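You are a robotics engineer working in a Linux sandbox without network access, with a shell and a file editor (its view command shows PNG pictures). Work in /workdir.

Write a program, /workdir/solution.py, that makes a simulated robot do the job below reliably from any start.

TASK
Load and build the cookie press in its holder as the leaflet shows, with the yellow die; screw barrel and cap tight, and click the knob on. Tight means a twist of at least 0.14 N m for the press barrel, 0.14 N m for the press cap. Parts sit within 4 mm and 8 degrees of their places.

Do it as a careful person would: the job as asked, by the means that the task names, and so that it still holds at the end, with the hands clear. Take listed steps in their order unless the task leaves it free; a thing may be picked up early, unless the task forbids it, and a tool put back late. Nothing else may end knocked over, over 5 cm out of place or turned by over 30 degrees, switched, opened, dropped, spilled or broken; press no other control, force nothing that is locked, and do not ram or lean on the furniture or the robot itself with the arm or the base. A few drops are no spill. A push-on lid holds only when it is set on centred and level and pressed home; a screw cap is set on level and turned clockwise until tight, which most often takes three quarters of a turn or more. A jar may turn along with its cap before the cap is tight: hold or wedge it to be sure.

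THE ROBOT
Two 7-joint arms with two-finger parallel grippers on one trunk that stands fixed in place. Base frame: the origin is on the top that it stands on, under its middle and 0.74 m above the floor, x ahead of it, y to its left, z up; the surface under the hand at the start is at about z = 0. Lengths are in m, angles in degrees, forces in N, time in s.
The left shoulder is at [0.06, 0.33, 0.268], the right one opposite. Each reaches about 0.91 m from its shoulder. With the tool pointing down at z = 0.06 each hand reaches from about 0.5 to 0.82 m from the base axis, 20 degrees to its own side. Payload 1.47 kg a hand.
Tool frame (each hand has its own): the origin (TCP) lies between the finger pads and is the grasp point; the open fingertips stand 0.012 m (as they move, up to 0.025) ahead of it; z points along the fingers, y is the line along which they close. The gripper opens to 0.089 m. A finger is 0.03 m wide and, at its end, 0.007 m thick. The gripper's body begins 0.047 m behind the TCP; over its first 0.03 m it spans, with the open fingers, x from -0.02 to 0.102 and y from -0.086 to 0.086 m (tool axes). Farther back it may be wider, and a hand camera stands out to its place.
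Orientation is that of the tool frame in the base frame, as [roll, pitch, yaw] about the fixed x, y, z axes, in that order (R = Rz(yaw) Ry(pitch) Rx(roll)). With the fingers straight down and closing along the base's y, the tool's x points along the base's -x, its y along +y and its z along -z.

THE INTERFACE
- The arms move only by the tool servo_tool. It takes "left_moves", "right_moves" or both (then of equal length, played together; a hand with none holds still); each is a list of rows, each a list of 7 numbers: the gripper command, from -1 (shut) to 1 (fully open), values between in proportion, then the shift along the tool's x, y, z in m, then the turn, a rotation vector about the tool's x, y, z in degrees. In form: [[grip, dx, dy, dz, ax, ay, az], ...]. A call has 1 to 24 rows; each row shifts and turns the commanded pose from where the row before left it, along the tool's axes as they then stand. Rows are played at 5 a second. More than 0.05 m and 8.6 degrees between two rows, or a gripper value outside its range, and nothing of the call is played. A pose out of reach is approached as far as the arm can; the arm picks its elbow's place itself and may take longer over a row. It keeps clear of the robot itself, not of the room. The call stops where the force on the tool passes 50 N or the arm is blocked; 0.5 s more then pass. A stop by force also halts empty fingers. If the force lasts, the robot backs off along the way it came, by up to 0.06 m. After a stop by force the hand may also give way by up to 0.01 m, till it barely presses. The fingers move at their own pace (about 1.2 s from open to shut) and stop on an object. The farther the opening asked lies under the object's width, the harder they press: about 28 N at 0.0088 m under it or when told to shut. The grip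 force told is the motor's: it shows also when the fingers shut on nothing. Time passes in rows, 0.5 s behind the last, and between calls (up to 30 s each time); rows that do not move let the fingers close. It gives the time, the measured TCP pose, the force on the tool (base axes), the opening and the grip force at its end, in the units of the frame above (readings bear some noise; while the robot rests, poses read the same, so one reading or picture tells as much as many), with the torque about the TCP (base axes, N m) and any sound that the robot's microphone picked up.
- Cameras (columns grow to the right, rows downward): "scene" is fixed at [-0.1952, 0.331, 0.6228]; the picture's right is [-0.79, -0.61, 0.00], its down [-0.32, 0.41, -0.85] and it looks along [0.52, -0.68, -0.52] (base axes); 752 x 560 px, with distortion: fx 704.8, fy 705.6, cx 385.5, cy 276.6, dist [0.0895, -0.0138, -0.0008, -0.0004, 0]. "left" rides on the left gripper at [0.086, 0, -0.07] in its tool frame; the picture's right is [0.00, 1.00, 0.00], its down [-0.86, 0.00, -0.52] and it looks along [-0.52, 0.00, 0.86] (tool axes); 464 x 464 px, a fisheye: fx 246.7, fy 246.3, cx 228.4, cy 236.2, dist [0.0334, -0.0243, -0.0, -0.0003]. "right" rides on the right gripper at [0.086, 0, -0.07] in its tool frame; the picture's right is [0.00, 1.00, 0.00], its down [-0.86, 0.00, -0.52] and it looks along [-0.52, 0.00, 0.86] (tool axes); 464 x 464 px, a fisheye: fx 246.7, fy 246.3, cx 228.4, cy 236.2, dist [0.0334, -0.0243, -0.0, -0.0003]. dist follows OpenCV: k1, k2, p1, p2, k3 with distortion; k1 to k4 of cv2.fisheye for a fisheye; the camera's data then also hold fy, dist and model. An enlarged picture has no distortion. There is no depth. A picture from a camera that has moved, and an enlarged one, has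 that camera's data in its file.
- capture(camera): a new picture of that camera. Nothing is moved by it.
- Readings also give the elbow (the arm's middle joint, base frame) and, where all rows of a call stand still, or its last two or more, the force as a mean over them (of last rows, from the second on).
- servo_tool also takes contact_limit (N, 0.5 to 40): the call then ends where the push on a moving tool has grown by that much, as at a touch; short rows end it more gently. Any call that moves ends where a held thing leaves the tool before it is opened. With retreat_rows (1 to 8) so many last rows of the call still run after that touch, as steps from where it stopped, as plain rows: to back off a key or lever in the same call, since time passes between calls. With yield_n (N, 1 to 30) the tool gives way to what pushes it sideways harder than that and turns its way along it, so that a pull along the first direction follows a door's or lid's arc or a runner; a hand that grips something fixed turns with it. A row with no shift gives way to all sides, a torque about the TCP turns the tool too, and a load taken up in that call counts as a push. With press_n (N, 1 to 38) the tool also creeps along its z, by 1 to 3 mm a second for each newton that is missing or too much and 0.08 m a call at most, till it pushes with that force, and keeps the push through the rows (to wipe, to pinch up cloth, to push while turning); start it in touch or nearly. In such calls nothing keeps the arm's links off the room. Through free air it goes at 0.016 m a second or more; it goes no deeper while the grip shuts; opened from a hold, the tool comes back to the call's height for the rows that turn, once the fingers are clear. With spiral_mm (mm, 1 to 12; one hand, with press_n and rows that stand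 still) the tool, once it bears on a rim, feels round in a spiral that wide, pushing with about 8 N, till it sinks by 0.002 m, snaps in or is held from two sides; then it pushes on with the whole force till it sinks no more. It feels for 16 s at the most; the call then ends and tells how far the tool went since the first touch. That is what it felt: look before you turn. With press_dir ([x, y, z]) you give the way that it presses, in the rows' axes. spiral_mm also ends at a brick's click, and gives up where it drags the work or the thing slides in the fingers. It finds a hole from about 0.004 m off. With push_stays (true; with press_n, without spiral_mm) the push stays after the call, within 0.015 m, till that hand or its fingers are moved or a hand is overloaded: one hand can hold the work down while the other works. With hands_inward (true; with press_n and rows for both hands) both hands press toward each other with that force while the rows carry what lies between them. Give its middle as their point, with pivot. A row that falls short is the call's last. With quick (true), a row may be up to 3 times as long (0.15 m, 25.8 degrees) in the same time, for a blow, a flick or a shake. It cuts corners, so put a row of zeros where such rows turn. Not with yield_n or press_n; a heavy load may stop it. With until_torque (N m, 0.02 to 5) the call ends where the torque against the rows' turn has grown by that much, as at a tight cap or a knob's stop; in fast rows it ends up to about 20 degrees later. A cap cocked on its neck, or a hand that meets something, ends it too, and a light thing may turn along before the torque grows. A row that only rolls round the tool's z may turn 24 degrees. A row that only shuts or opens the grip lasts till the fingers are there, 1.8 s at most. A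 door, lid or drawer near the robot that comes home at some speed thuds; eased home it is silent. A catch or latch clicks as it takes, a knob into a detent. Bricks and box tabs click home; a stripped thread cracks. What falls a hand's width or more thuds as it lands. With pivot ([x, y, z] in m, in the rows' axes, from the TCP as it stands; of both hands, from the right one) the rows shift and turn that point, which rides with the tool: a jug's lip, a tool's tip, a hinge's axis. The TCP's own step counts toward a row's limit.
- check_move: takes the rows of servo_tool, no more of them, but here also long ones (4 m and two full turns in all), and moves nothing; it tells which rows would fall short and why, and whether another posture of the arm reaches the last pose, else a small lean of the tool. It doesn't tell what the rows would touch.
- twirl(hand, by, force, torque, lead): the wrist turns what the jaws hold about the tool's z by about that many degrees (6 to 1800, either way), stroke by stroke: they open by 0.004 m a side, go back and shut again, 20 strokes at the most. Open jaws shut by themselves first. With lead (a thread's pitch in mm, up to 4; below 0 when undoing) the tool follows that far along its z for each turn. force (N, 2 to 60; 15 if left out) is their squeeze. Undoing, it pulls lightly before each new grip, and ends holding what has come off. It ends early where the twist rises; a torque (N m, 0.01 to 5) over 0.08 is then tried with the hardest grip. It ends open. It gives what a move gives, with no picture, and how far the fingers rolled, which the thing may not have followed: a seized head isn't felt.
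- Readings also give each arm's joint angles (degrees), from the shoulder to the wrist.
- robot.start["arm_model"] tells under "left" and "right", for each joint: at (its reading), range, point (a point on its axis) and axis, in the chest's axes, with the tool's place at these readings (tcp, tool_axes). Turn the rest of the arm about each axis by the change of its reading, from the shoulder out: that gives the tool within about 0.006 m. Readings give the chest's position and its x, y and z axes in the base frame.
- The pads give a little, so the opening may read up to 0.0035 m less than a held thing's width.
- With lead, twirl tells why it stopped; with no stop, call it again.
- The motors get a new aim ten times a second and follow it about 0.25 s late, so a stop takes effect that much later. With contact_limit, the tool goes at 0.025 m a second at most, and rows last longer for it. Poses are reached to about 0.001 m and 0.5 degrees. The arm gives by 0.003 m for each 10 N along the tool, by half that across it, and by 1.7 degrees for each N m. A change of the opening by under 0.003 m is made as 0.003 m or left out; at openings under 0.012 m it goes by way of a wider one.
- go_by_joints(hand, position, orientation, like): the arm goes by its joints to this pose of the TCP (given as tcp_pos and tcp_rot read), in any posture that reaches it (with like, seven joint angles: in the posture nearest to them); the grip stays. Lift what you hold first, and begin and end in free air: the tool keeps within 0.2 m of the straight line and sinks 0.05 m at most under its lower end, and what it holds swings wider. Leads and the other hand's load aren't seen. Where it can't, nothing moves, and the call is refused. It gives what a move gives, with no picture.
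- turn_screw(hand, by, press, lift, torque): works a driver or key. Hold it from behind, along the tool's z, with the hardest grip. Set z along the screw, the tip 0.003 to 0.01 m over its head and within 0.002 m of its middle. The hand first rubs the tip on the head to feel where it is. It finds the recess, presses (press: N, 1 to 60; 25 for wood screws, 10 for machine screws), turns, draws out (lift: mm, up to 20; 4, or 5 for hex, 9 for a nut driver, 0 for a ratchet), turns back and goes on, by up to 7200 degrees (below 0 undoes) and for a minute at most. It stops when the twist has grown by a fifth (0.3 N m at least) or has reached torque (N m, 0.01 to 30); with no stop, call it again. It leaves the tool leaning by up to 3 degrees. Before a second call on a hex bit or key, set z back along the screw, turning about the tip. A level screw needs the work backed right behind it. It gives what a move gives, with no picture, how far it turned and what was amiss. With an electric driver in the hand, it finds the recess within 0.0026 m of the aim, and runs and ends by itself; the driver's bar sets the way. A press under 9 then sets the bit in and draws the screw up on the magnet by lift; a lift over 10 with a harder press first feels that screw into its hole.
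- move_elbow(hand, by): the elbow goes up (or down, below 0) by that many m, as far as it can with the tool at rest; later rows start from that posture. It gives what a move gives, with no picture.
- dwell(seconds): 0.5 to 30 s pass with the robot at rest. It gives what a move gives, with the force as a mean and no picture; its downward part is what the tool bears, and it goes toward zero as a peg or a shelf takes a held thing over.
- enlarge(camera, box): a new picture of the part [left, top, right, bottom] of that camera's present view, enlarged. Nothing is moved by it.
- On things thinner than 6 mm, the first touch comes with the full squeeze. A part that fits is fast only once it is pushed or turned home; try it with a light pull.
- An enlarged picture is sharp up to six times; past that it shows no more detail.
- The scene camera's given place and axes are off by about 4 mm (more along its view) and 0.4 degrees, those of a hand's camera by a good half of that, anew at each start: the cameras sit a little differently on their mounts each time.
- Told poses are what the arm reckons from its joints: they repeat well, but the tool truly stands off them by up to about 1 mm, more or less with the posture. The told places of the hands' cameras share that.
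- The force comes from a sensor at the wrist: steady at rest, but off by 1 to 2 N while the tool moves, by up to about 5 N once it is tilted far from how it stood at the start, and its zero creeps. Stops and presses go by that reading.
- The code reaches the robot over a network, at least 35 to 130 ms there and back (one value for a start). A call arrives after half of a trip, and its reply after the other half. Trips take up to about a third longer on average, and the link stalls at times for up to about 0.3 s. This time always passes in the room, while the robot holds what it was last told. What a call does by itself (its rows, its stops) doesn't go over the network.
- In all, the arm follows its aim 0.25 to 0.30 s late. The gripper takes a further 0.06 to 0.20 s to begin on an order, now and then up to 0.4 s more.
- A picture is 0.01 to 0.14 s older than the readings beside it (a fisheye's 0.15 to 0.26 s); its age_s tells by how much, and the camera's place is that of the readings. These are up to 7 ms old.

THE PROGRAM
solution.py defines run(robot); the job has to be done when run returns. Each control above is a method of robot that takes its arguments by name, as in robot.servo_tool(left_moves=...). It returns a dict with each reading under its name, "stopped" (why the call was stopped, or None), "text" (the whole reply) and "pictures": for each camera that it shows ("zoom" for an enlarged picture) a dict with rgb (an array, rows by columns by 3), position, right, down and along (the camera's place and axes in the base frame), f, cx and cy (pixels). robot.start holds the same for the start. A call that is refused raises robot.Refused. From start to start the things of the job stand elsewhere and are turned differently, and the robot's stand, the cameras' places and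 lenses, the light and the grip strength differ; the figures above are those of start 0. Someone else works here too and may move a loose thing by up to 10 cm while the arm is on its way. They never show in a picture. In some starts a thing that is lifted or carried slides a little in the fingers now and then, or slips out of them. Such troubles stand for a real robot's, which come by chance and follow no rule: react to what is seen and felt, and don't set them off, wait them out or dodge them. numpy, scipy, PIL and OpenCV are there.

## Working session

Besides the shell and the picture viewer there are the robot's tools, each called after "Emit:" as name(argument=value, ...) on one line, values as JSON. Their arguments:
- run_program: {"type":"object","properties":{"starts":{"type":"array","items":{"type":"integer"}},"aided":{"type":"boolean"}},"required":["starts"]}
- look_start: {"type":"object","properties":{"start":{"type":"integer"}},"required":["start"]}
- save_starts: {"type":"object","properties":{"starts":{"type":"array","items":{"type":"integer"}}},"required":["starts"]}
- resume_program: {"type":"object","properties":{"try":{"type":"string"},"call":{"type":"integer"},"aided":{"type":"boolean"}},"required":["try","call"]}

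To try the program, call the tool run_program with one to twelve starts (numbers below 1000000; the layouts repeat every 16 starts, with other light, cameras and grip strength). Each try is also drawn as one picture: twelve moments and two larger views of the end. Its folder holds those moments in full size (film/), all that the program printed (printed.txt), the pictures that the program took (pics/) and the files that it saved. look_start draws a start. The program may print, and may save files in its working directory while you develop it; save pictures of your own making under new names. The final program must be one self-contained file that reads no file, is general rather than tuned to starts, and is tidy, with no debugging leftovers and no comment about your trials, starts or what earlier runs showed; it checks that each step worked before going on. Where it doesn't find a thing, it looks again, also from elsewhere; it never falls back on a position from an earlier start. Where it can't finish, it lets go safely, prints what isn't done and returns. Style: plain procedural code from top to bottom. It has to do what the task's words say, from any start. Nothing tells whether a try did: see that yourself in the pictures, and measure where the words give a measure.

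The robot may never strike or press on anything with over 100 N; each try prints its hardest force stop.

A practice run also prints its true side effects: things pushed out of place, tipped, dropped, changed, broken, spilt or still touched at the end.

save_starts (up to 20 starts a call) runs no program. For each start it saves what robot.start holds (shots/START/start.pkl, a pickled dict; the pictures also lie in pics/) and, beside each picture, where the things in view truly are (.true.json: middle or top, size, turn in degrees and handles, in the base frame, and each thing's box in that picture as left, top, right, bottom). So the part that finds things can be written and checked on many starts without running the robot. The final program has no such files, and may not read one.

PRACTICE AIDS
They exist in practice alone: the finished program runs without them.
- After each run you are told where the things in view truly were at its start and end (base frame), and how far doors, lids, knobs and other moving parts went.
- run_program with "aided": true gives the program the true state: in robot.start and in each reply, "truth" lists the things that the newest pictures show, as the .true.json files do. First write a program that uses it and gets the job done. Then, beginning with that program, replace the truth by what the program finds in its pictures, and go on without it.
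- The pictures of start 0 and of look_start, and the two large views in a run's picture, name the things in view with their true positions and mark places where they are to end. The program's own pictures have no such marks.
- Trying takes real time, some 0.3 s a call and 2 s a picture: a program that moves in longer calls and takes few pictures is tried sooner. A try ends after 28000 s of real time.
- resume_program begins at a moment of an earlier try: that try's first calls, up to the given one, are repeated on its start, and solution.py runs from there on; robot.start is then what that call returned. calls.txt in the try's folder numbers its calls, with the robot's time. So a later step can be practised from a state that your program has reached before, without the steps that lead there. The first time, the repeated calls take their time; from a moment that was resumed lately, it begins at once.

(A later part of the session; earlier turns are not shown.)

```bash
cd /workdir && cat src/i_build.py
```

```text
# ---------------------------------------------------------------- building the press

# For each part, three heights of its underside: the edge that it has to pass, how far down it is carried,
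# and below which it is surely past that edge.
WAY_IN = {"ring": (0.021, 0.012, 0.018), "die": (0.034, 0.0315, 0.0335), "barrel": (0.034, 0.031, 0.033),
          "cocoa": (0.113, 0.098, 0.105), "vanilla": (0.113, 0.098, 0.105), "piston": (0.113, 0.080, 0.102),
          "cap": (0.150, 0.112, 0.128), "knob": (0.168, 0.160, 0.162)}
# For each part, a circle (radius, height) on its top that shows from above once it is in place.
IN_VIEW = {"ring": (0.0245, 0.034), "die": (0.015, 0.024), "cocoa": (0.01, 0.052), "vanilla": (0.01, 0.080),
           "piston": (0.014, 0.0895), "cap": (0.02, 0.119), "knob": (0.012, 0.165)}
# For each rigid part, the opening at which the fingertips come down on its top, and that top's height.
TOP = {"ring": (0.044, 0.034), "die": (0.0, 0.024), "barrel": (0.038, 0.113), "cap": (0.03, 0.119),
       "knob": (0.0, 0.165)}
FEEL_ROUND = [np.zeros(3)] * 2 + list(0.0018 * turn(UP, np.arange(0.0, 360, 60))[:, :, 0])
SCREWED = ("barrel", "cap")
TIGHT = 0.3
TRIES = 16
LIFT = 0.018


def grip_height(name):
    """How far the TCP is above the underside of a part that is held for fitting."""
    return GRIP[name][3] + tip_reach(GRIP[name][0])


def clearing_height(name):
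    return max(WAY_IN[name][0] + 0.05, HOVER)


def free_stroke(hand, name, q):
    """How far the hand can turn clockwise at the height for screwing, from the posture on top."""
    p, R, _ = forward(hand, q)
    p[0, 2] = SEAT[name] + grip_height(name)
    q, balls = q[None], hand_balls(GRIP[name][0] + JAW_PLAY)
    for stroke in range(0, 201, 20):
        q, sound = inverse(hand, p, turn(UP, -float(stroke)) @ R, q)
        wrapped = stroke and abs(q[0, 6] - roll) > 90
        if wrapped or not sound[0] or clearance(hand, q, balls, loose_posts(), resting_arm(hand))[0] < 0:
            return stroke - 20
        roll = q[0, 6]
    return 200


def plan_station(hand, name):
    """The posture above the press from which a part goes in, with the tool's axes and its stroke for screwing."""
    p, axes = seated(name, hand)
    R = np.array([tool_axes(yaw) for yaw in grasp_yaws(name, (p, axes))])
    low, top = WAY_IN[name][1], clearing_height(name)
    p[2] = low + grip_height(name)
    plans = []
    for swivels in ([S["swivel"][hand]], SWIVELS):
        for merit, k, q in ways_down(hand, p, R, GRIP[name][0] + JAW_PLAY, loose_posts(name), (0, top - low), swivels):
            stroke = free_stroke(hand, name, q) if name in SCREWED else 200
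            if stroke >= 60:
                plans.append((merit + 5e-5 * stroke, q, R[k], stroke))
        if plans:
            return max(plans, key=lambda plan: plan[0])[1:]
    return None


def underside(hand):
    pose = held_pose(hand)
    return min(pose[0][2], turned_over(S["held"][0], pose)[0][2])


def draw_out(hand, margin):
    """Lifts the held part gently till it is this far above the edge that it went in by."""
    height = WAY_IN[S["held"][0]][0] + margin - underside(hand)
    if height > 0.001:
        rise(hand, height, pace=0.0015)


def lower_at(hand, aside, R, height):
    """Lowers the held part, this far aside of the press's axis, till it touches or its underside is at a height."""
    p = np.r_[S["holder"][hand][:2], 0] + aside - R @ S["held"][1][0]
    align(hand, p + underside(hand) * UP, R)
    move(hand, p + height * UP, R, pace=0.002, contact_limit=3)
    state(hand, 'lowered %s to %.1f' % (S["held"][0], underside(hand) * 1000))  # DEBUG
    return still_holds(hand)


def measure_slide(hand, R):
    """Sets the held part on the edge of its opening, to feel how far it has slid down in the jaws."""
    name, (origin, axes) = S["held"]
    draw_out(hand, 0.02)
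    if lower_at(hand, 0.007 * R[:, 1], R, WAY_IN[name][0] - 0.002):
        slide = underside(hand) - WAY_IN[name][0]
        if slide > 0.002:
            S["held"] = name, (origin - slide * R[2], axes)


def lower_in(hand, R):
    """Lowers the held part into the press; where it catches on an edge, it is tried a little aside."""
    name, hold = S["held"]
    edge, low, past = WAY_IN[name]
    lowest = low - {"cocoa": 0.0, "vanilla": 0.0, "barrel": 0.004}.get(name, 0.005)
    move(hand, np.r_[S["holder"][hand][:2], edge + 0.025] - R @ hold[0], R)
    for k, aside in enumerate(FEEL_ROUND):
        if k == 1 and name in ("ring", "barrel", "knob") and still_holds(hand):
            measure_slide(hand, R)
        if not still_holds(hand):
            return False
        draw_out(hand, 0.004)
        if lower_at(hand, aside, R, lowest) and underside(hand) < past:
            return True
    return False


def twist(hand):
    return S["now"][hand + "_torque"][2]


def screw(hand, name, R, stroke):
    """Screws the held part down stroke by stroke; tells whether it ends tight."""
    width, axis = GRIP[name][0] + 0.01, seated(name, hand)[0][:2]
    for _ in range(1500 // stroke + 2):
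        set_grip(hand, width)
        back = (heading(R[:, 0]) - heading(tool_pose(hand)[1][:, 0]) + 90) % 360 - 90
        play(hand, [[0, 0, 0, 0, 0, -back / 10]] * 10 if back > 8 else [])
        align(hand, np.r_[axis, tool_pose(hand)[0][2]], R)
        zero = twist(hand)
        set_grip(hand, 0.0)
        stopped = play(hand, [[0, 0, 0, 0, 0, 10]] * (stroke // 10 - 2), press_n=4, until_torque=0.14)
        state(hand, 'stroke %.1f' % (underside(hand) * 1000))  # DEBUG
        for _ in range(10 if stopped or twist(hand) - zero > 0.12 else 0):
            if twist(hand) - zero > TIGHT:
                break
            play(hand, [[0, 0, 0, 0, 0, 2]])
            state(hand, '  step')  # DEBUG
        if twist(hand) - zero > 0.8 * TIGHT:
            return True
    return False


def feel_top(hand, name):
    """Feels with the fingertips how far a part's top stands above its right height."""
    width, height = TOP[name]
    p = np.r_[S["holder"][hand][:2], height + tip_reach(width)]
    set_grip(hand, width)
    move(hand, p + 0.04 * UP)
    move(hand, p - 0.006 * UP, pace=0.0015, contact_limit=3)
    excess = tool_pose(hand)[0][2] - p[2]
    state(hand, 'felt %s %.1f' % (name, excess * 1000))  # DEBUG
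    move(hand, p + 0.05 * UP)
    return excess


def nudge_die(hand, direction):
    """Slides a die that lies cocked in the ring a little one way with the fingertips, so that it may drop in."""
    p = np.r_[S["holder"][hand][:2], TOP["die"][1] + tip_reach(0.0)]
    if move(hand, p, pace=0.0015, contact_limit=3):
        step = np.r_[0.0003 * turn(UP, direction)[:, 0], 0, 0, 0]
        play(hand, [np.zeros(6)] * 3 + [step] * 14, press_n=4, contact_limit=8)
        state(hand, 'nudged %d %.1f' % (direction, (tool_pose(hand)[0] - p)[2] * 1000))  # DEBUG
    rise(hand, 0.04)


def is_in_place(hand, name):
    """Looks down into the press for the part's colour where its top should be."""
    centre = seated(name, hand)[0] * [1, 1, 0]
    R = np.array([tool_axes(yaw) for yaw in np.arange(0.0, 360, 20)])
    set_grip(hand, FULL_OPENING)
    if not visit(hand, centre + (clearing_height(name) + 0.03) * UP - R @ S["lens"][hand]["eye"] * [1, 1, 0], R):
        return False
    view = mark_colours(close_view(hand, centre + IN_VIEW[name][1] * UP, 0.045))
    pixels = project(view, centre + solid([IN_VIEW[name]]))[None]
    share = sample(view["grey" if name == "piston" else COLOUR[name]], pixels).mean()
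    debug('in place', name, '%.2f' % share)  # DEBUG
    draw(view, name, seated(name, hand), 'place')  # DEBUG
    return share > 0.6


def plan_slanted(name, pose):
    """A way to take a lying part with a leaning hand and stand it straight into the press, in a list."""
    low, tried = WAY_IN[name][1], set()
    for plan in plan_moving_grasps(name, pose, righting=True):
        hand, lean = plan["hand"], lean_of(pose[1] @ plan["hold"][1].T)
        if (hand, round(lean)) not in tried:
            tried.add((hand, round(lean)))
            R = np.array([tool_axes(yaw, lean + plan["tilt"]) for yaw in np.arange(0.0, 360, 15)])
            p = np.r_[S["holder"][hand][:2], low] - R @ plan["hold"][0]
            ways = ways_down(hand, p, R, plan["width"], all_posts(name), (0, 0.04, clearing_height(name) - low))
            if ways:
                _, k, q = max(ways, key=lambda way: way[0] - 4e-5 * np.abs(way[2] - plan["q"]).sum())
                return [dict(plan, lean=lean, station=(q, R[k], 0))]
    return []


def fitting_plans(name, pose):
    """The ways to take a part in this pose and bring it into the press, best first."""
    if name == "barrel" and abs(pose[1][2, 2]) < 0.9:
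        return plan_slanted(name, pose)
    stations = {hand: plan_station(hand, name) for hand in HANDS}
    plans = plan_fitting_grasps(name, pose, [hand for hand in HANDS if stations[hand]])
    return [dict(plan, lean=0.0, station=stations[plan["hand"]]) for plan in plans]


def put_back(hand, lean=0.0):
    """Sets down again a part that couldn't be fitted."""
    if still_holds(hand):
        draw_out(hand, 0.015)
        rise(hand, max(0.0, clearing_height(S["held"][0]) - underside(hand)))
        if not set_down(hand, lean):
            set_down(hand, lean_of(tool_pose(hand)[1]))


def put_in(name):
    """Fetches a part and lowers it into the press; returns the hand round it, its axes and its stroke, or None."""
    if not make_ready(name, lambda pose: fitting_plans(name, pose)):
        return None
    plan = fitting_plans(name, S["things"][name])[0]
    hand, (q, R, stroke) = plan["hand"], plan["station"]
    if not pick(name, plan):
        return None
    if go(hand, q) and still_holds(hand):
        check_hold(hand)  # DEBUG
        if lower_in(hand, R):
            if name == "barrel" and underside(hand) < WAY_IN[name][1] - 0.0025:
                print("The barrel's thread doesn't take; turning it end for end")
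                S["held"] = name, turned_over(name, S["held"][1])
            elif plan["tilt"]:
                let_go(hand, plan["width"])
                return seek_in_press(name)
            else:
                return hand, R, stroke
    put_back(hand, plan["lean"])
    return None


def reach_round(hand, name, excess):
    """Brings the open jaws round a part that stands this much too high in the press; tells whether they got there."""
    R = tool_pose(hand)[1]
    origin, axes = seated(name, hand)
    p = origin + (excess + grip_height(name)) * UP
    set_grip(hand, GRIP[name][0] + JAW_PLAY)
    if move(hand, p, R, pace=0.004, contact_limit=4):
        rise(hand, 0.05)
        return False
    S["held"] = name, (-grip_height(name) * R[2], R.T @ axes)
    return True


def seek_in_press(name):
    """Goes to a part that stands loose in the press, or may have fallen into it; returns what put_in does."""
    hand = S["active"] if plan_station(S["active"], name) else OTHER[S["active"]]
    station = plan_station(hand, name)
    S["built"].append(name)
    above = station and engage(hand) and go(hand, station[0])
    S["built"].pop()
    if above and name in SCREWED:
        excess = feel_top(hand, name)
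        above = -0.004 < excess < 0.012 and reach_round(hand, name, excess)
    return (hand, *station[1:]) if above else None


def take_out(hand, name, excess):
    """Lifts a part that doesn't seat out of the press again. A barrel that sank in loose is upside down."""
    print("The", name, "doesn't seat; taking it out again")
    if reach_round(hand, name, excess):
        set_grip(hand, 0.0)
        if name == "barrel" and excess < 0.003:
            S["held"] = name, turned_over(name, S["held"][1])
        put_back(hand)


def fit(name):
    """One try at fitting a part; tells whether it is then felt and seen to be in its place."""
    station = put_in(name) if locate(name) else seek_in_press(name)
    if station is None:
        return False
    hand, R, stroke = station
    fast = name not in SCREWED or screw(hand, name, R, stroke)
    let_go(hand, GRIP[name][0] + JAW_PLAY, clearing_height(name) + grip_height(name) - tool_pose(hand)[0][2])
    S["built"].append(name)
    excess = feel_top(hand, name) if name in TOP else 0.0
    for direction in (0, 180, 90, 270, 45, 225, 135, 315):
        if name == "die" and excess > 0.002:
            nudge_die(hand, direction)
            excess = feel_top(hand, name)
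    if fast and abs(excess) < 0.003 and (name == "barrel" or is_in_place(hand, name)):
        return True
    S["built"].pop()
    if not fast or (name == "ring" and 0.003 < excess < 0.015):
        take_out(hand, name, excess)
    return False


# ---------------------------------------------------------------- the knob

# The knob needs a harder push than the dough under the piston can bear. So one hand lifts the rod,
# the other, the helper, holds it from the side, and the first then presses the knob on.
ROD_TOP = 0.150
HELPER_HEIGHT = 0.139
HELPER_STANDOFF = 0.07


def rod_pinch(hand):
    """The TCP's place for pinching the top of the rod."""
    return np.r_[S["holder"][hand][:2], ROD_TOP - 0.009 + tip_reach(0.01)]


def away_from_rod(balls):
    """An arm's balls without those of the fingers at the rod, which the other hand has to come close to."""
    return balls[np.linalg.norm(balls[:, :3] - np.r_[S["holder"]["right"][:2], ROD_TOP], axis=1) > 0.06]


def plan_handover(hand):
    """Poses in which this hand holds the rod from above and the other one from the side, best first."""
    helper, lifted, plans = OTHER[hand], rod_pinch(hand) + LIFT * UP, []
    R = np.array([tool_axes(yaw, -89.0) for yaw in np.arange(0.0, 360, 15)])
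    p = np.r_[S["holder"][helper][:2], HELPER_HEIGHT] - 0.01 * R[:, :, 2]
    index, q = postures(helper, p, R)
    start, sound = inverse(helper, (p - HELPER_STANDOFF * R[:, :, 2])[index], R[index], q)
    for k, holding, standing in zip(index[sound], q[sound], start[sound]):
        S["helper"] = away_from_rod(robot_balls(helper, holding, 0.03))
        axes = tool_axes(heading(R[k, :, 2]))
        for merit, _, above in ways_down(hand, lifted, axes[None], 0.03, loose_posts("knob"), (0, 0.06))[:1]:
            builder = away_from_rod(robot_balls(hand, inverse(hand, lifted, axes[None], above[None])[0][0], 0.01))
            room = clearance(helper, [holding, standing], hand_balls(0.03), loose_posts(), builder).min()
            if room > 0:
                plans.append({"merit": merit + min(room, 0.012) - 4e-5 * abs(holding[2]),
                              "hand": hand, "q": above, "R": axes,
                              "helper": berth(helper, holding, 0.03), "standing": standing, "grip": (p[k], R[k])})
    S["helper"] = None
    return sorted(plans, key=lambda plan: -plan["merit"])


def knob_grasps(plan, pose):
    """The ways to take the knob while the helper holds the rod, without a wide swing of the arm."""
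    helper, S["helper"] = S["helper"], plan["helper"]
    grasps = plan_fitting_grasps("knob", pose, [plan["hand"]])
    S["helper"] = helper
    return [grasp for grasp in grasps if np.abs(grasp["q"] - plan["q"])[:6].max() < 80]


def hand_rod_over(plan):
    """Lifts the piston off the dough and leaves its rod in the helper's jaws, with the top end free."""
    hand, helper = plan["hand"], OTHER[plan["hand"]]
    if not engage(hand):
        return False
    set_grip(hand, 0.03)
    set_grip(helper, 0.03)
    S["helper"] = plan["helper"]
    if not (go(hand, plan["q"]) and go(helper, plan["standing"])):
        return False
    align(hand, rod_pinch(hand) + 0.03 * UP, plan["R"])
    if move(hand, rod_pinch(hand), plan["R"], pace=0.002, contact_limit=3):
        return False
    set_grip(hand, 0.0)
    state(hand, 'rod pinched')  # DEBUG
    if not holds(hand, "piston") or move(hand, rod_pinch(hand) + LIFT * UP, plan["R"], pace=0.003, contact_limit=5):
        return False
    state(hand, 'rod lifted')  # DEBUG
    p, R = plan["grip"]
    align(helper, p - 0.05 * R[:, 2], R)
    snap(helper, np.r_[S["holder"][helper][:2], 0.145])  # DEBUG
    if move(helper, p, R, pace=0.004, contact_limit=4):
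        state(helper, 'helper stopped')  # DEBUG
        return False
    align(helper, p, R)
    state(helper, 'helper in')  # DEBUG
    set_grip(helper, 0.0)
    state(helper, 'helper shut')  # DEBUG
    if not holds(helper, "piston"):
        return False
    set_grip(hand, 0.03)
    rise(hand, 0.06)
    state(helper, 'helper alone')  # DEBUG
    snap(hand, np.r_[S["holder"][hand][:2], 0.16])  # DEBUG
    return holds(helper, "piston")


def set_knob_on(plan):
    """Fetches the knob and sets it loosely on the held rod; where it slips out over the rod, it may be on it too."""
    hand = plan["hand"]
    for _ in range(3):
        grasps = knob_grasps(plan, S["things"]["knob"]) if "knob" in S["things"] else []
        if not grasps:
            break
        if pick("knob", grasps[0]) and go(hand, plan["q"]) and still_holds(hand):
            if lower_in(hand, plan["R"]) or not S["held"]:
                let_go(hand, GRIP["knob"][0] + JAW_PLAY, 0.04)
                return True
        put_back(hand)
    return False


def click_knob(hand):
    """Presses on the knob's top with the shut fingers till it clicks."""
    top = np.r_[S["holder"][hand][:2], TOP["knob"][1] + LIFT + tip_reach(0.0)]
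    set_grip(hand, 0.0)
    move(hand, top + 0.012 * UP)
    if not move(hand, top - 0.008 * UP, pace=0.0015, contact_limit=3):
        return False
    state(hand, 'knob top %.1f' % ((tool_pose(hand)[0] - top)[2] * 1000))  # DEBUG
    for force in (14, 18, 22, 26, 30):
        play(hand, np.zeros((8, 6)), press_n=force)
        state(hand, 'press %.1f' % ((tool_pose(hand)[0] - top)[2] * 1000))  # DEBUG
        state(OTHER[hand], '   helper')  # DEBUG
        if "snap" in str(S["now"].get("heard")):
            return True
    return False


def withdraw_helper(plan):
    """Opens the helper's jaws wider than the knob and draws them back; tells whether they are clear of the rod."""
    helper = OTHER[plan["hand"]]
    p, R = plan["grip"]
    set_grip(helper, GRIP["knob"][0] + JAW_PLAY)
    for _ in range(4):
        if np.linalg.norm(tool_pose(helper)[0] - p) > HELPER_STANDOFF - 0.01:
            return True
        move(helper, p - HELPER_STANDOFF * R[:, 2], R, pace=0.005, contact_limit=8)
    return False


def fit_knob():
    """One try at clicking the knob on; tells whether it is then felt and seen to be in its place."""
    plans = sorted(plan_handover("right")[:6] + plan_handover("left")[:6], key=lambda plan: -plan["merit"])
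    if not (plans and make_ready("knob", lambda pose: any(knob_grasps(plan, pose) for plan in plans))):
        return False
    plan = next(plan for plan in plans if knob_grasps(plan, S["things"]["knob"]))
    hand = plan["hand"]
    debug('handover', hand, np.round(plan["q"]), np.round(plan["standing"]), plan["merit"])  # DEBUG
    clicked = hand_rod_over(plan) and set_knob_on(plan) and click_knob(hand)
    if clicked:
        rise(hand, 0.015, pace=0.003)
        if reach_round(hand, "knob", LIFT + 0.002):
            set_grip(hand, 0.0)
    free = withdraw_helper(plan)
    if free and clicked and still_holds(hand):
        move(hand, tool_pose(hand)[0] - (LIFT + 0.008) * UP, pace=0.0015, contact_limit=2)
        state(hand, 'knob down %.1f' % (underside(hand) * 1000))  # DEBUG
    if clicked or not S["held"]:
        let_go(hand, GRIP["knob"][0] + JAW_PLAY, 0.06)
    if not free:
        raise RuntimeError("the helping hand can't get clear of the rod")
    S["helper"] = None
    engage(hand)
    put_back(hand)
    S["built"].append("knob")
    if not (clicked and is_in_place(hand, "knob")):
        S["built"].pop()
    return "knob" in S["built"]


# ---------------------------------------------------------------- the job

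def take_stock(robot):
    """Starts the program's knowledge from the robot's own data."""
    S.clear()
    S.update(
        robot=robot, now=robot.start, random=np.random.default_rng(0),
        grip=dict.fromkeys(HANDS, 1.0),  # the gripper commands in force
        active="right",  # the hand that works
        held=None,  # the part in that hand, with its pose in the tool frame
        helper=None,  # the room that the other arm takes while it holds the rod
        shunned={hand: [] for hand in HANDS},  # postures that didn't work
        offset=dict.fromkeys(HANDS, np.zeros(6)),  # the cameras' mounting errors
        table={},  # the table's colour in each camera
        holder={},  # the holder's (x, y, yaw) as each hand reckons it
        swivel={},  # the elbow's swivel at which each hand measured it
        things={},  # the poses of the loose parts
        built=[],  # the parts that are in the press
        clutter=[],  # whatever else stands on the table
        foreign=[],  # the clutter at a time when no part was missing
        blanks=[],  # places where a close look didn't find the part
        looks=0,  # how often the table has been searched for the part
        plate=False,  # the cells of the map that the holder covers
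        leaflets=[])
    S["arm"] = {hand: learn_arm(hand) for hand in HANDS}
    S["lens"] = {hand: learn_lens(hand) for hand in HANDS}
    # Until the walls have been seen, they are taken to be close; no route goes nearer to them than its start.
    balls = robot_balls("right", posture("right"))
    side = max((balls[:, 1] - balls[:, 3]).min() - 0.02, -0.47)
    S["walls"] = [np.array([[0, 1, 0, side]]), np.array([[-1, 0, 0, -0.52]])]


def build_press():
    """Fits the parts in their order, as far as it gets, and takes the hands out of the way."""
    if any(survey(stray) for stray in STRAYS):
        for name in GRIP:
            S.update(shunned={hand: [] for hand in HANDS}, failed=[], blanks=[], looks=0)
            if not any(fit_knob() if name == "knob" else fit(name) for _ in range(TRIES)):
                break
    put_back(S["active"])
    for hand in (S["active"], OTHER[S["active"]]):
        park(hand)


def let_go_safely():
    """Lowers whatever is still held till it rests, and opens the jaws."""
    hand = S["active"]
    if S["held"]:
        move(hand, tool_pose(hand)[0] - underside(hand) * UP, pace=0.005, contact_limit=2)
        let_go(hand, GRIP[S["held"][0]][0] + JAW_PLAY)
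    if S["helper"] is not None:
        for hand in HANDS:
            set_grip(hand, GRIP["knob"][0] + JAW_PLAY)


def run(robot):
    take_stock(robot)
    try:
        build_press()
    except Exception as trouble:
        debug('TROUBLE', __import__('traceback').format_exc())  # DEBUG
        print("Had to stop:", trouble)
    let_go_safely()
    missing = [name for name in GRIP if name not in S["built"]]
    print("Not fitted: " + ", ".join(missing) if missing else "The press is built.")
```

```bash
cd /workdir && cat src/f_find.py; cat dev/final.sh; cat dev/build.sh; cat dev/show.sh
```

```text
# ---------------------------------------------------------------- finding things by colour and shape

COLOUR = {"holder": "wood", "ring": "red", "die": "yellow", "barrel": "hazy", "cocoa": "brown",
          "vanilla": "cream", "piston": "light", "cap": "red", "knob": "dark"}
# Each colour's range of vividness and of hue.
HUES = {"red": (0.22, 9, -13, 14), "brown": (0.13, 0.52, 15, 52), "cream": (0.13, 0.55, 60, 100),
        "yellow": (0.4, 9, 70, 100)}
CELL = 0.002
# The table as a map: a row for each x, a column for each y.
GRID = np.stack(np.meshgrid(np.arange(-0.08, 0.7, CELL), np.arange(-0.75, 0.5, CELL), [0.005], indexing="ij"),
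                axis=-1)[:, :, 0]


def log_colour(view):
    return np.log(cv2.GaussianBlur(view["rgb"].astype(np.float32), (0, 0), 0.7) + 8)


def table_colour(views):
    """The commonest colour on the table in front of the robot, as one camera shows it."""
    ahead = GRID[100:240:4, 170:420:4]
    levels = [sample(log_colour(view), project(view, ahead))[sample(view["clear"], project(view, ahead)) > 0.5]
              for view in views]
    return np.median(np.concatenate(levels), axis=0)


def mark_colours(view):
    """Adds a mask for each colour; hues are taken against the blue table, which evens out casts."""
    levels = log_colour(view) - S["table"][view["hand"]]
    redder, yellower = levels[..., 0] - levels[..., 1], levels[..., 1] - levels[..., 2]
    bright = levels.mean(2)
    vivid = np.hypot(redder - 0.18, yellower - 0.14)
    hue = np.degrees(np.arctan2(yellower - 0.14, redder - 0.18))
    table = (np.hypot(redder, yellower) < 0.12) & (bright > -0.8)
    grey = (vivid < 0.115) & ~table
    # A single wall of the see-through barrel shows only against the table right round it.
    warm = redder + yellower
    bare = (table & (warm < 0.09)).astype(np.float32)
    around = cv2.blur(warm * bare, (81, 81)) / np.maximum(cv2.blur(bare, (81, 81)), 0.01)
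    masks = {"table": table, "grey": grey, "hazy": grey | (table & (warm > around + 0.09)),
             "light": grey * np.clip((bright + 0.75) / 0.45, 0, 1),
             "dark": (grey | ((vivid < 0.25) & (bright < -0.8))) * np.clip((0.05 - bright) / 0.3, 0, 1),
             "wood": (vivid > 0.13) & (hue > 19) & (hue < 66)}
    view.update({colour: mask.astype(np.float32) for colour, mask in masks.items()})
    for colour, (least, most, first, last) in HUES.items():
        inside = (vivid > least) & (vivid < most) & (hue > first) & (hue < last)
        mask = ndimage.binary_opening(inside).astype(np.float32)
        view[colour] = np.maximum(mask, 0.5 * cv2.dilate(mask, np.ones((3, 3))) * ~table)
    return view


def votes(views, colour):
    """For each cell of the map, the share of the views of it that show a colour; NaN where none sees it."""
    hits, looks = 0.0, 0.0
    for view in views:
        if "cells" not in view:
            view["cells"] = project(view, GRID).astype(np.float32)
        clear = sample(view["clear"], view["cells"])
        hits, looks = hits + clear * sample(view[colour], view["cells"]), looks + clear
    return np.where(looks > 0.5, hits / np.maximum(looks, 0.5), np.nan)


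def find_room(views):
    """Finds the wall on the right and the two leaflets, by where the blue table ends."""
    table = votes(views, "table")
    blue = ndimage.binary_opening(table > 0.5, iterations=4)
    first = [np.argmax(row) for row in blue[115:265] if row.any()]
    walls = [np.array([[0, 1, 0, GRID[0, int(np.median(first)), 1]]])]
    edge = np.nan_to_num(ndimage.shift(table, (3, 0), order=0) - ndimage.shift(table, (-3, 0), order=0))
    edge = ndimage.uniform_filter1d(edge, 4, axis=0) - 0.3 * np.isfinite(table)
    rows, columns = np.meshgrid(np.arange(200, 350), np.arange(edge.shape[1]), indexing="ij")
    yaws, width = np.arange(-12.0, 13), int(LEAFLET_WIDTH / CELL)
    slants = rows - np.tan(np.radians(yaws))[:, None, None] * (columns - 300)
    scores = np.array([ndimage.uniform_filter1d(ndimage.map_coordinates(edge, [slant, columns], order=1),
                                                width, axis=1, mode="constant") for slant in slants])
    best = scores.max(axis=(0, 1))
    pairs = np.triu(best[:, None] + best + 1, width + 10)
    leaflets = []
    for j in np.unravel_index(np.argmax(pairs), pairs.shape):
        k, i = np.unravel_index(np.argmax(scores[..., j]), scores.shape[:2])
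        middle = np.array([GRID[0, 0, 0] + slants[k, i, j] * CELL, GRID[0, j, 1], 0])
        if best[j] > 0.1:
            leaflets.append(wedge(middle, turn(UP, yaws[k])[:, 0], LEAFLET_WIDTH + 0.01))
            walls.append(np.array([[-1, 0, 0, -middle[0] - 0.19]]))
    S["walls"], S["leaflets"] = walls, leaflets
    cells = GRID.reshape(-1, 1, 3)
    free = gap_to_room(cells, np.zeros(1)) > 0.004
    for foot, radius in [(S["arm"][hand]["foot"], 0.068) for hand in HANDS] + [(np.zeros(3), 0.058)]:
        free &= np.linalg.norm(cells[:, 0] - foot, axis=1) > radius
    S["worktop"] = free.reshape(table.shape) & (GRID[..., 0] > -0.04)


def keep_to_worktop(view):
    """Masks the part of a picture that has anything but the worktop behind it; a long search takes in the holder."""
    rays = sight_lines(view)
    ground = view["eye"] - rays * view["eye"][2] / np.minimum(rays[..., 2:], -0.01)
    cells = ((ground - GRID[0, 0]) / CELL)[..., 1::-1]
    behind = sample((S["worktop"] | (S["plate"] & (S["looks"] > 3))).astype(np.float32), cells)
    lines = np.linspace(ground, view["eye"], 12, axis=2).reshape(-1, 12, 3)
    behind *= gap_to_room(lines, np.zeros(12)).reshape(behind.shape) > 0.004
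    view["clear"] = view["clear"] * (cv2.resize(behind, view["rgb"].shape[1::-1]) > 0.9)
    return view


def resting_attitudes(name):
    """The ways a thing can lie on the table, as its axes; the upright ones come first."""
    turns = {"holder": np.arange(-90.0, 90, 6), "ring": np.arange(0.0, 60, 12)}.get(name, np.zeros(1))
    attitudes = list(turn(UP, turns))
    if name in ("ring", "cap", "knob"):
        attitudes += list(turn(UP, turns) @ turn([1, 0, 0], 180.0))
    if name not in ("holder", "die"):
        around = np.arange(0.0, 360 if name in ("ring", "cap", "knob", "piston") else 180, 15)
        attitudes += list(turn(UP, around) @ turn([1, 0, 0], LYING_TILT.get(name, 90.0)))
    return attitudes


def pieces(name):
    return [BODY[name], ROD] if name == "piston" else [BODY[name]]


def on_table(name, middle, R):
    """The pose of a thing with these axes that lies on the table with its middle over a place."""
    points = np.concatenate(pieces(name))
    centre = R @ (points.min(0) + points.max(0)) / 2
    return np.r_[middle[:2] - centre[:2], -(points @ R[2]).min()], R


def middle_of(name, pose):
    points = np.concatenate(pieces(name))
    return pose[0] + pose[1] @ (points.min(0) + points.max(0)) / 2


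def turned_over(name, pose):
    """A thing in the same place, end for end."""
    return pose[0] + pose[1][:, 2] * BODY[name][:, 2].max(), pose[1] * [1, -1, -1]


def overlap(view, name, pose):
    """How well a thing's silhouette covers its colour in a view, and the shift that would centre it."""
    p, R = pose
    hulls = [project(view, points @ R.T + p) for points in pieces(name)]
    low, high = hulls[0].min(0), hulls[0].max(0)
    pad = int(0.2 * (high - low).min()) + 2
    corner = np.floor(low).astype(int) - pad
    size = np.ceil(high).astype(int) + pad - corner
    if np.any(size > 900) or np.any(high < 0) or np.any(low > len(view["rgb"])):
        return None

    def filled(pixels):
        polygon = cv2.convexHull(np.round((pixels - corner) * 8).astype(np.int32))
        return cv2.fillConvexPoly(np.zeros(size[::-1], np.uint8), polygon, 255, cv2.LINE_AA, 3) / 255.0

    def cut(image):
        return cv2.warpAffine(image, np.c_[np.eye(2), -corner], tuple(size.tolist()), flags=cv2.INTER_NEAREST)

    shape, clear = filled(hulls[0]), cut(view["clear"])
    if np.sum(shape * clear) < 0.35 * shape.sum():
        return None
    colour = cut(view[COLOUR[name]]) * clear * cv2.dilate(shape, np.ones((2 * pad - 1, 2 * pad - 1)))
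    if name in BORE:
        shape = shape - np.min([filled(project(view, solid([rim]) @ R.T + p)) for rim in BORE[name]], axis=0)
    shape = np.maximum(shape, 0) * clear
    if colour.sum() < 0.1 * shape.sum():
        return 0.0, np.zeros(2)
    miss = np.subtract(ndimage.center_of_mass(colour), ndimage.center_of_mass(shape))[::-1]
    middle = middle_of(name, pose)
    slope = (project(view, middle + 0.001 * np.eye(3)[:2]) - project(view, middle)).T / 0.001
    score, shift = np.minimum(shape, colour).sum() / np.maximum(shape, colour).sum(), np.linalg.solve(slope, miss)
    if name == "die":
        # The die is told from other yellow things by the dark star in its middle.
        circles = [middle + np.r_[shift, 0] + solid([(radius, 0.004)]) for radius in (0.004, 0.016)]
        star, face = (sample(view["rgb"], project(view, circle)[None]).mean() for circle in circles)
        score *= np.clip(3.5 * (1 - star / face), 0.5, 1)
    return score, shift


def match(views, name, pose):
    """Slides a thing over the table onto its colour; returns the overlap and the pose."""
    score = 0.0
    for _ in range(4):
        found = [result for result in (overlap(view, name, pose) for view in views) if result]
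        weights = np.array([result[0] for result in found]) ** 2
        if weights.sum() < 0.01:
            return 0.0, pose
        score = np.mean([result[0] for result in found]) * min(1, (len(found) + 1) / len(views))
        pose = pose[0] + np.r_[weights @ [result[1] for result in found] / weights.sum(), 0], pose[1]
    return score, pose


def is_there(views, name, pose):
    """Whether a thing is still in this pose, or at least not seen to be gone."""
    found = [result for result in (overlap(view, name, pose) for view in views) if result]
    good = [shift for score, shift in found if score > 0.4]
    return not found or (len(good) >= len(found) / 2 and np.linalg.norm(np.median(good, axis=0)) < 0.006)


def candidates(name, views):
    """For each patch of a thing's colour on the map, the pose that explains it best: [(overlap, pose)]."""
    share = np.nan_to_num(votes(views, COLOUR[name]))
    patches = ndimage.binary_fill_holes(ndimage.binary_closing(share > 0.4, iterations=2))
    labels, count = ndimage.label(ndimage.binary_opening(patches, iterations=1))
    size = np.ptp(BODY[name], axis=0)
    standing = 0.0 if name == "barrel" else 0.12
    found = []
    for label in range(1, count + 1):
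        cells = GRID[labels == label]
        if not 0.25 * size[0] * size.min() < len(cells) * CELL ** 2 < 5 * size[0] * size.max():
            continue
        middle = np.average(cells, axis=0, weights=share[labels == label] ** 3 + 0.01)
        steep = sorted((view for view in views if sample(view["clear"], project(view, middle[None, None]))[0, 0] > 0.5),
                       key=lambda view: np.linalg.norm(view["eye"] - middle))
        tries = [match(steep[:2], name, on_table(name, middle, R)) for R in resting_attitudes(name)]
        tries.sort(key=lambda t: t[0] + standing * (t[1][1][2, 2] > 0.9), reverse=True)
        tries = [match(steep[:5], name, pose) for _, pose in tries[:2]]
        found.append(max(tries, key=lambda t: t[0] + standing * (t[1][1][2, 2] > 0.9)))
    return found


def by_outline(views, name, pose):
    """A thing's pose with its place taken from its outline in the nearest views."""
    near = sorted(views, key=lambda view: np.linalg.norm(view["eye"] - pose[0]))[:5]
    fits = [fit_outline(view, pieces(name), pose, np.eye(3)[:2]) for view in near]
    return np.median([fit[0] for fit, support in fits if support > 0.5] or [pose[0]], axis=0), pose[1]


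def doubt(middle):
    """How much less likely a find is at a place: among the leaflets' shadows, or where a close look found nothing."""
    shady = any((planes[:, :3] @ middle - planes[:, 3] - [0, 0, 0.08, 0.08, 0]).max() < 0 for planes in S["leaflets"])
    return 0.25 * shady + 0.15 * np.sum(np.linalg.norm(np.reshape(S["blanks"], (-1, 3)) - middle, axis=1) < 0.02)


def find_things(names, views):
    """The poses of those named things that the views show; no two of them claim the same patch."""
    ranked = []
    for name in names:
        for score, pose in candidates(name, views):
            middle = middle_of(name, pose)
            score -= 0.2 * (gap_to_posts(middle[None, None], np.zeros(1), S["foreign"])[0] < 0)
            if score > 0.45:
                ranked.append((score - doubt(middle), name, pose))
    ranked.sort(key=lambda t: -t[0])
    poses = {}
    for _, name, pose in ranked:
        taken = any(np.linalg.norm((middle_of(n, poses[n]) - middle_of(name, pose))[:2]) < 0.028 for n in poses)
        if name not in poses and not taken:
            # The dark knob's colour runs into its shadow.
            poses[name] = by_outline(views, name, pose) if name == "knob" else pose
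    S['ranked'] = ranked  # DEBUG
    return poses
#!/bin/bash
# Builds the clean program.
cd /workdir; cat src/[a-i]_*.py | grep -v '# DEBUG$' > solution.py
python3 -m py_compile solution.py && rm -rf __pycache__
grep -n -i "debug\|pickle\|open(" solution.py
wc solution.py
#!/bin/bash
# usage: [DROPS=0.3] dev/build.sh [run/state.pkl]
cd /workdir; cat src/*.py > solution.py
if [ -n "$1" ]; then sed -i "s#^RESUME = None#RESUME = '$1'#" solution.py; fi
if [ -n "$DROPS" ]; then sed -i "s#^DROPS = 0.0#DROPS = $DROPS#" solution.py; fi
if [ -n "$UNTIL" ]; then sed -i "s/^UNTIL = None/UNTIL = '$UNTIL'/" solution.py; fi
python3 -m py_compile solution.py && rm -rf __pycache__
#!/bin/bash
# usage: dev/show.sh run [from to]
grep -v "  leg \|inspect .* score\|  step \| station \|holder fit\|in place\|truth place\|torque grew" /workdir/runs/$1/log.txt | awk -v a=${2:-0} -v b=${3:-99999} '{n=substr($1,2)+0; if(n>=a && n<=b) print}' | sed 's/stopped in row \([0-9]*\) ([a-z]* hand): the *f*o*r*c*e*/STOP\1/' | cut -c1-${W:-140}
```

```bash
cd /workdir && cat src/a_head.py src/e_fit.py src/z_debug.py
```

```text
"""Loads and builds the cookie press in its holder.

The holder and the parts are found in the hand cameras' pictures. The parts are then fitted in the
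leaflet's order, each from straight above and by whichever hand has the better room, and each is felt
or seen to be in its place before the next. A part that can't be taken that way (it lies on its side,
or stands too near a wall or the robot) is first set upright on a free spot; a part that is lost is
looked for anew. Barrel and cap are screwed till the wrist feels the twist, and the knob is pressed on
till it clicks while the other hand holds the rod.

Lengths are in m, angles in degrees, forces in N. A pose is (place, axes) in the base frame.
"""
import cv2
import numpy as np
from scipy import ndimage
from scipy.optimize import least_squares
from scipy.spatial.transform import Rotation

HANDS = ("right", "left")
OTHER = {"left": "right", "right": "left"}
PARKED = {"left": [0, -30, 0, 130, 0, 80, 0], "right": [120, 10, -120, 55, 0, 110, 0]}
SWIVELS = (0, -25, 25, -50, 50, -80, 80)
UP = np.array([0.0, 0.0, 1.0])
FULL_OPENING = 0.089
LEAFLET_WIDTH = 0.42
FOLDED = np.array([0.0, 0.0, 0.0, 180.0, 0.0, 0.0, 0.0])

# The arm's links as capsules (link, from, to, radius), measured from its foot in the posture FOLDED.
LINKS = [
    (0, (0.008, 0, 0.02), (0.008, 0, 0.05), 0.051),
    (0, (0, 0, 0.0), (0, 0, 0.15), 0.052),
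    (1, (0, 0, 0.19), (0, 0, 0.267), 0.052),
    (2, (0, 0.075, 0.267), (0, 0.075, 0.37), 0.052),
    (2, (0, 0.035, 0.395), (0, 0, 0.42), 0.05),
    (3, (0, 0, 0.46), (0.01, 0.03, 0.51), 0.05),
    (3, (0.03, 0.025, 0.54), (0.0525, 0.015, 0.56), 0.052),
    (4, (0.0525, -0.08, 0.56), (0.12, -0.06, 0.49), 0.055),
    (4, (0.13, -0.01, 0.46), (0.13, 0, 0.39), 0.047),
    (5, (0.13, -0.02, 0.35), (0.13, -0.055, 0.30), 0.036),
    (5, (0.13, -0.058, 0.26), (0.13, -0.06, 0.2185), 0.04),
    (6, (0.13, 0, 0.2185), (0.206, 0, 0.215), 0.044),
    (6, (0.17, 0, 0.19), (0.206, 0, 0.15), 0.042),
]
# The mast between the arms as balls (x, y, z, radius).
MAST = [(0, 0, 0.02, 0.055), (0, 0, 0.065, 0.045), (0.035, 0, 0.11, 0.04), (-0.06, 0, 0.11, 0.045)] + [
    (0, 0, z, 0.03) for z in np.arange(0.11, 0.9, 0.04)]

# What the program knows so far: the robot, its last readings and the things on the table.
S = {}


def turn(axis, degrees):
    """Rotation matrix (or a stack of them) about a unit axis."""
    return Rotation.from_rotvec(np.radians(np.asarray(degrees, float))[..., None] * np.asarray(axis, float)).as_matrix()


def unit(vector):
    return vector / np.linalg.norm(vector, axis=-1, keepdims=True)


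def tool_axes(yaw, lean=0.0):
    """The tool pointing down with its camera toward yaw; a lean above 0 lowers the camera."""
    return turn(UP, yaw) @ turn([0, 1, 0], lean) @ np.diag([1.0, -1.0, -1.0])


# ---------------------------------------------------------------- fitting a part's outline

def solid(profile):
    """Points of a round body, from its (radius, height) profile."""
    around = turn(UP, np.arange(0, 360, 6.0))[:, :, 0]
    return np.concatenate([radius * around + height * UP for radius, height in profile])


def hexagon(apothem, corner, heights):
    """Points of a six-sided prism with cut corners; its flats face along y."""
    half = np.sqrt(corner ** 2 - apothem ** 2)
    return np.array([R @ [side * half, apothem, z] for R in turn(UP, np.arange(0, 360, 60.0))
                     for side in (-1, 1) for z in heights])


# Each part's convex body, standing on the origin.
BODY = {
    "holder": np.array([[x, y, z] for x in (-0.041, 0.041) for y in (-0.051, 0.051) for z in (0, 0.012)]),
    "ring": hexagon(0.027, 0.0301, (0.0005, 0.022)),
    "die": solid([(0.0195, 0), (0.0203, 0.0008), (0.0203, 0.007), (0.0193, 0.008)]),
    "barrel": solid([(0.0215, 0), (0.0222, 0.003), (0.0222, 0.085), (0.0215, 0.088)]),
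    "cocoa": solid([(0.0158, 0), (0.0175, 0.002), (0.0175, 0.026), (0.0158, 0.028)]),
    "vanilla": solid([(0.0158, 0), (0.0175, 0.002), (0.0175, 0.026), (0.0158, 0.028)]),
    "piston": solid([(0.017, 0), (0.0186, 0.0015), (0.0186, 0.008), (0.017, 0.0095)]),
    "cap": solid([(0.026, 0), (0.0272, 0.001), (0.0272, 0.0148), (0.026, 0.016)]),
    "knob": solid([(0.0111, 0), (0.0156, 0.012), (0.0156, 0.021), (0.0148, 0.024)]),
}
ROD = solid([(0.005, 0.0095), (0.005, 0.068), (0.0033, 0.07)])
# The rims (radius, height) of the holes that can be seen through.
BORE = {"ring": [(0.0165, 0.003), (0.0225, 0.022)], "barrel": [(0.0195, 0), (0.0195, 0.088)]}
# The circles (radius, height) on the end faces that tell a part's top from its bottom.
FACES = {"ring": [(0.016, 0), (0.0248, 0.022)], "cap": [(0.0228, 0), (0.0055, 0.016)],
         "knob": [(0.0069, 0), (0.0148, 0.024)]}
LYING_TILT = {"piston": 102.7}


def convex_outline(view, points, count):
    """Points spread along a convex body's outline in a picture, with their pixels and outward normals."""
    pixels = project(view, points)
    ring = cv2.convexHull(pixels.astype(np.float32), returnPoints=False)[:, 0]
    ring = np.r_[ring, ring[0]]
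    edges = np.diff(pixels[ring], axis=0)
    length = np.r_[0, np.cumsum(np.linalg.norm(edges, axis=1))]
    at = (np.arange(count) + 0.5) / count * length[-1]
    k = np.searchsorted(length, at) - 1
    depth = (points[ring] - view["eye"]) @ view["axes"][:, 2]
    share = (at - length[k]) / (length[k + 1] - length[k])
    share = (share * depth[k] / (share * depth[k] + (1 - share) * depth[k + 1]))[:, None]
    spots = points[ring[k]] * (1 - share) + points[ring[k + 1]] * share
    return spots, project(view, spots), unit(edges[k])[:, ::-1] * [1, -1]


def outline(view, bodies):
    """The outline of a thing that is made of convex bodies: points, pixels and outward normals."""
    outlines = [convex_outline(view, body, 120 // len(bodies)) for body in bodies]
    return [np.concatenate(column) for column in zip(*outlines)]


def edge_tensor(view):
    """The products (xx, xy, yy) of a picture's colour gradients; hue counts more than shading."""
    levels = cv2.GaussianBlur(np.log(view["rgb"].astype(np.float32) + 12), (0, 0), 1.6)
    levels = levels - 0.55 * levels.mean(2, keepdims=True)
    down, right = np.gradient(levels, axis=(0, 1))
    tensor = np.stack([np.sum(a * b, 2) for a, b in ((right, right), (right, down), (down, down))], -1)
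    return tensor / np.median(tensor[..., 0] + tensor[..., 2])


def edge_strength(view, pixels, normals):
    """How strong the edges are that run across the normals at these pixels, in units of the grain."""
    if "edges" not in view:
        view["edges"] = edge_tensor(view)
    xx, xy, yy = np.moveaxis(sample(view["edges"], pixels), -1, 0)
    nx, ny = np.moveaxis(normals, -1, 0)
    across = np.maximum(xx * nx ** 2 + 2 * xy * nx * ny + yy * ny ** 2, 0)
    return np.maximum(np.sqrt(across) - 1.5 * np.sqrt(np.maximum(xx + yy - across, 0)), 0)


def fit_outline(view, bodies, pose, shifts, turns=(), reach=0.008):
    """Shifts and turns a thing along the given directions until its outline lies on edges of the picture.

    A coarse search over all places within reach comes first. Returns the pose and the share of the
    outline in view that meets an edge.
    """
    p, R = pose
    middle = (bodies[0].min(0) + bodies[0].max(0)) / 2
    count = len(shifts) + len(turns)
    support = 0.0
    for span, searching in ((reach, True), (0.003, True), (0.001, False), (0.0007, False)):
        spots, pixels, normals = outline(view, [body @ R.T + p for body in bodies])
        centre = p + R @ middle
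        scale = np.linalg.norm(project(view, centre + 0.001 * view["axes"][:, 0]) - project(view, centre)) / 0.001
        seen = sample(view["clear"], pixels[None])[0] > 0.9
        if seen.sum() < 20:
            return pose, 0.0
        spots, pixels, normals = spots[seen], pixels[seen], normals[seen]
        motions = [np.broadcast_to(d, spots.shape) for d in shifts]
        motions += [np.cross(a, spots - centre) / 0.03 for a in turns]
        flow = np.stack([project(view, spots + 1e-4 * m) - pixels for m in motions]) / 1e-4
        if searching:
            tries = np.stack(np.meshgrid(*[np.linspace(-span, span, 21)] * count), -1).reshape(-1, count)
            strength = edge_strength(view, pixels + np.tensordot(tries, flow, 1), normals)
            change = tries[np.argmax(np.mean(strength / (strength + 3), 1) - 4 * np.linalg.norm(tries, axis=1))]
        else:
            steps = np.arange(-int(span * scale) - 1, int(span * scale) + 1.1, 0.25)
            strength = edge_strength(view, pixels[:, None] + normals[:, None] * steps[:, None], normals[:, None])
            best = np.argmax(strength, axis=1)
            miss, peak = steps[best] / scale, strength.max(1) * (best > 0) * (best < len(steps) - 1)
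            J = np.sum(flow * normals, 2).T / scale
            change = np.zeros(count)
            for width in (0.001, 0.0005, 0.0004, 0.0003):
                weight = peak / (peak + 3) / (1 + ((miss - J @ change) / width) ** 2) ** 2
                change = np.linalg.solve((J.T * weight) @ J + 0.1 * np.eye(count), (J.T * weight) @ miss)
            support = np.mean((np.abs(miss - J @ change) < max(0.0005, 1 / scale)) & (peak > 2.5))
        spin = sum((c / 0.03 * np.asarray(a) for c, a in zip(change[len(shifts):], turns)), np.zeros(3))
        R = Rotation.from_rotvec(spin).as_matrix() @ R
        p = centre + change[:len(shifts)] @ np.array(shifts) - R @ middle
    return (p, R), support


import pickle
RESUME = None
DROPS = 0.0
UNTIL = None
OVER = None
import time as _time
_dice = np.random.default_rng(int(_time.time() * 1000) % 100000)
np.set_printoptions(precision=4, suppress=True, linewidth=200)
NAMES = {'cocoa': 'cocoa dough', 'vanilla': 'vanilla dough'}


_print = print


def debug(*a):
    with open('log.txt', 'a') as f:
        _print('[%d]' % S.get('calls', 0), *a, file=f)


def print(*a):
    debug('PRINT', *a)
    _print(*a)


def state(h, tag=''):
    r = S['now']
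    debug(tag, h[0], r[h + '_tcp_pos'], 'yaw', r[h + '_tcp_rot'][2], 'F', r[h + '_wrist_force'], 'Tz', r[h + '_torque'][2], 'w', r[h + '_width'], r[h + '_finger_force'], (r['stopped'] or '')[:40], r.get('heard') or '')


def true_of(name, near):
    things = [t for t in S.get('truth') or [] if t['name'] == NAMES.get(name, 'press ' + name)]
    return min(things, key=lambda t: np.linalg.norm(np.array(t['centre']) - near)) if things else None


def draw(view, name, pose, tag):
    im = view['rgb'][:, :, ::-1].copy()
    im[view['clear'] == 0] = im[view['clear'] == 0] * 0.8 + np.array([0, 40, 0])
    _, px, _ = outline(view, [b @ pose[1].T + pose[0] for b in pieces(name)])
    for u in px[::2]:
        cv2.circle(im, tuple(np.round(u * 8).astype(int)), 8, (0, 255, 0), -1, cv2.LINE_AA, 3)
    cv2.imwrite('d%03d_%s_%s.jpg' % (S.get('calls', 0), tag, name), im)
    t = true_of(name, middle_of(name, pose))
    if t:
        extra = ''
        if tag == 'hold':
            extra = 'true slide %s' % np.round(tool_pose(view['hand'])[1].T @ (t['centre'] - middle_of(name, held_pose(view['hand']))) * 1000, 1)
        debug('   truth', tag, name, 'error', np.round((middle_of(name, pose) - t['centre']) * 1000, 1), 'tilt', t['tilt'], 'yaw', t['yaw'], extra)
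    pickle.dump({'view': {k: v for k, v in view.items() if k in ('eye', 'axes', 'f', 'fy', 'cx', 'cy', 'model', 'dist', 'hand')}, 'clear': view['clear'] > 0.5, 'name': name, 'pose': pose, 'truth': t,
                 'tool': tool_pose(view['hand']), 'opening': opening(view['hand']), 'held': S['held'], 'table': S['table'], 'rgb': view['rgb']}, open('d%03d_%s_%s.pkl' % (S.get('calls', 0), tag, name), 'wb'))


def check_hold(hand):
    if S.get('truth'):
        draw(look_closely(hand, S['held'][0], held_pose(hand), 0.015), S['held'][0], held_pose(hand), 'hold')


def snap(hand, point):
    view = close_view(hand, point, 0.04)
    if view is not None:
        draw(view, 'cap', seated('cap', hand), 'snap')


_call, _fit, _fit_knob, _survey, _learn_arm, _learn_lens = call, fit, fit_knob, survey, learn_arm, learn_lens


def call(control, **arguments):
    S['calls'] = S.get('calls', 0) + 1
    if DROPS and S.get('held') and control in ('servo_tool', 'go_by_joints'):
        if S.get('fuse') is None:
            S['fuse'] = int(_dice.integers(2, 5)) if _dice.random() < DROPS and S.get('dropped', 0) < 3 and S['held'][0] in ('cap', 'knob', 'piston', 'die', 'vanilla') else 999
        S['fuse'] -= 1
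        hand = S['active']
        if S['fuse'] == -1 and underside(hand) > 0.03 and not (S['held'][0] in SCREWED and abs(underside(hand) - SEAT[S['held'][0]]) < 0.012):
            S['dropped'] = S.get('dropped', 0) + 1
            debug('INJECTED DROP', S['held'][0], np.round(middle_of(S['held'][0], held_pose(hand)) * 1000))
            g = min(1.0, 2 * (opening(hand) + 0.012) / FULL_OPENING - 1)
            a = _dice.normal(size=2) * 0.008
            S['robot'].servo_tool(**{hand + '_moves': [[g, a[0], a[1], 0, 0, 0, 0]] * 3 + [[S['grip'][hand], -a[0], -a[1], 0, 0, 0, 0]] * 3 + [[S['grip'][hand], 0, 0, 0, 0, 0, 0]]})
            S['calls'] += 1
    elif not S.get('held'):
        S['fuse'] = None
    if OVER and S.get('held') and control == 'servo_tool' and S['held'][0] not in S.setdefault('tossed', []):
        hand, name = S['active'], S['held'][0]
        if np.linalg.norm(held_pose(hand)[0][:2] - S['holder'][hand][:2]) < 0.01 and underside(hand) > WAY_IN[name][0] + 0.03:
            S['tossed'].append(name)
            if _dice.random() < OVER.get(name, 0) and S.get('dropped', 0) < 3:
                S['dropped'] = S.get('dropped', 0) + 1
                g = min(1.0, 2 * (opening(hand) + 0.012) / FULL_OPENING - 1)
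                a = np.clip(_dice.normal(size=2) * (0.007 if name == 'die' else 0.018), -0.03, 0.03)
                debug('INJECTED DROP', name, np.round(middle_of(name, held_pose(hand)) * 1000), np.round(a * 1000))
                S['robot'].servo_tool(**{hand + '_moves': [[S['grip'][hand], a[0], a[1], 0, 0, 0, 0]] + [[g, 0, 0, 0, 0, 0, 0]] * 5 + [[S['grip'][hand], -a[0], -a[1], 0, 0, 0, 0]] + [[S['grip'][hand], 0, 0, 0, 0, 0, 0]] * 4})
                S['calls'] += 1
    reply = _call(control, **arguments)
    if reply.get('truth'):
        S['truth'] = reply['truth']
    if reply.get('heard') and 'snap' not in str(reply.get('heard')):
        debug('HEARD', reply['heard'])
    if reply.get('stopped') and 'as much as was asked' not in reply['stopped']:
        debug('STOPPED', control, reply['stopped'][:200])
    return reply


def checkpoint(name):
    keep = {k: v for k, v in S.items() if k not in ('robot', 'ranked')}
    keep['now'] = {k: v for k, v in S['now'].items() if k != 'pictures'}
    pickle.dump(keep, open('s%03d_%s.pkl' % (S['calls'], name), 'wb'))
    debug('====', name, S["now"]["time_s"])


def fit(name):
    if name in S['built']:
        return True
    if UNTIL in S['built'] or ((UNTIL or OVER) and S['looks'] >= 12):
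        raise RuntimeError('until')
    checkpoint(name)
    return _fit(name)


def fit_knob():
    checkpoint('knob')
    return _fit_knob()


def saved():
    states = [pickle.load(open('/workdir/runs/' + name, 'rb')) for name in RESUME.split(',')]
    return min(states, key=lambda s: abs(s['now']['time_s'] - S['robot'].start.get('time_s', 0)))


def learn_arm(hand):
    if RESUME:
        S['now'] = saved()['now']
    return saved()['arm'][hand] if RESUME else _learn_arm(hand)


def learn_lens(hand):
    return saved()['lens'][hand] if RESUME else _learn_lens(hand)


def survey(stray):
    if RESUME:
        S.update(saved())
        return True
    return _survey(stray)
```

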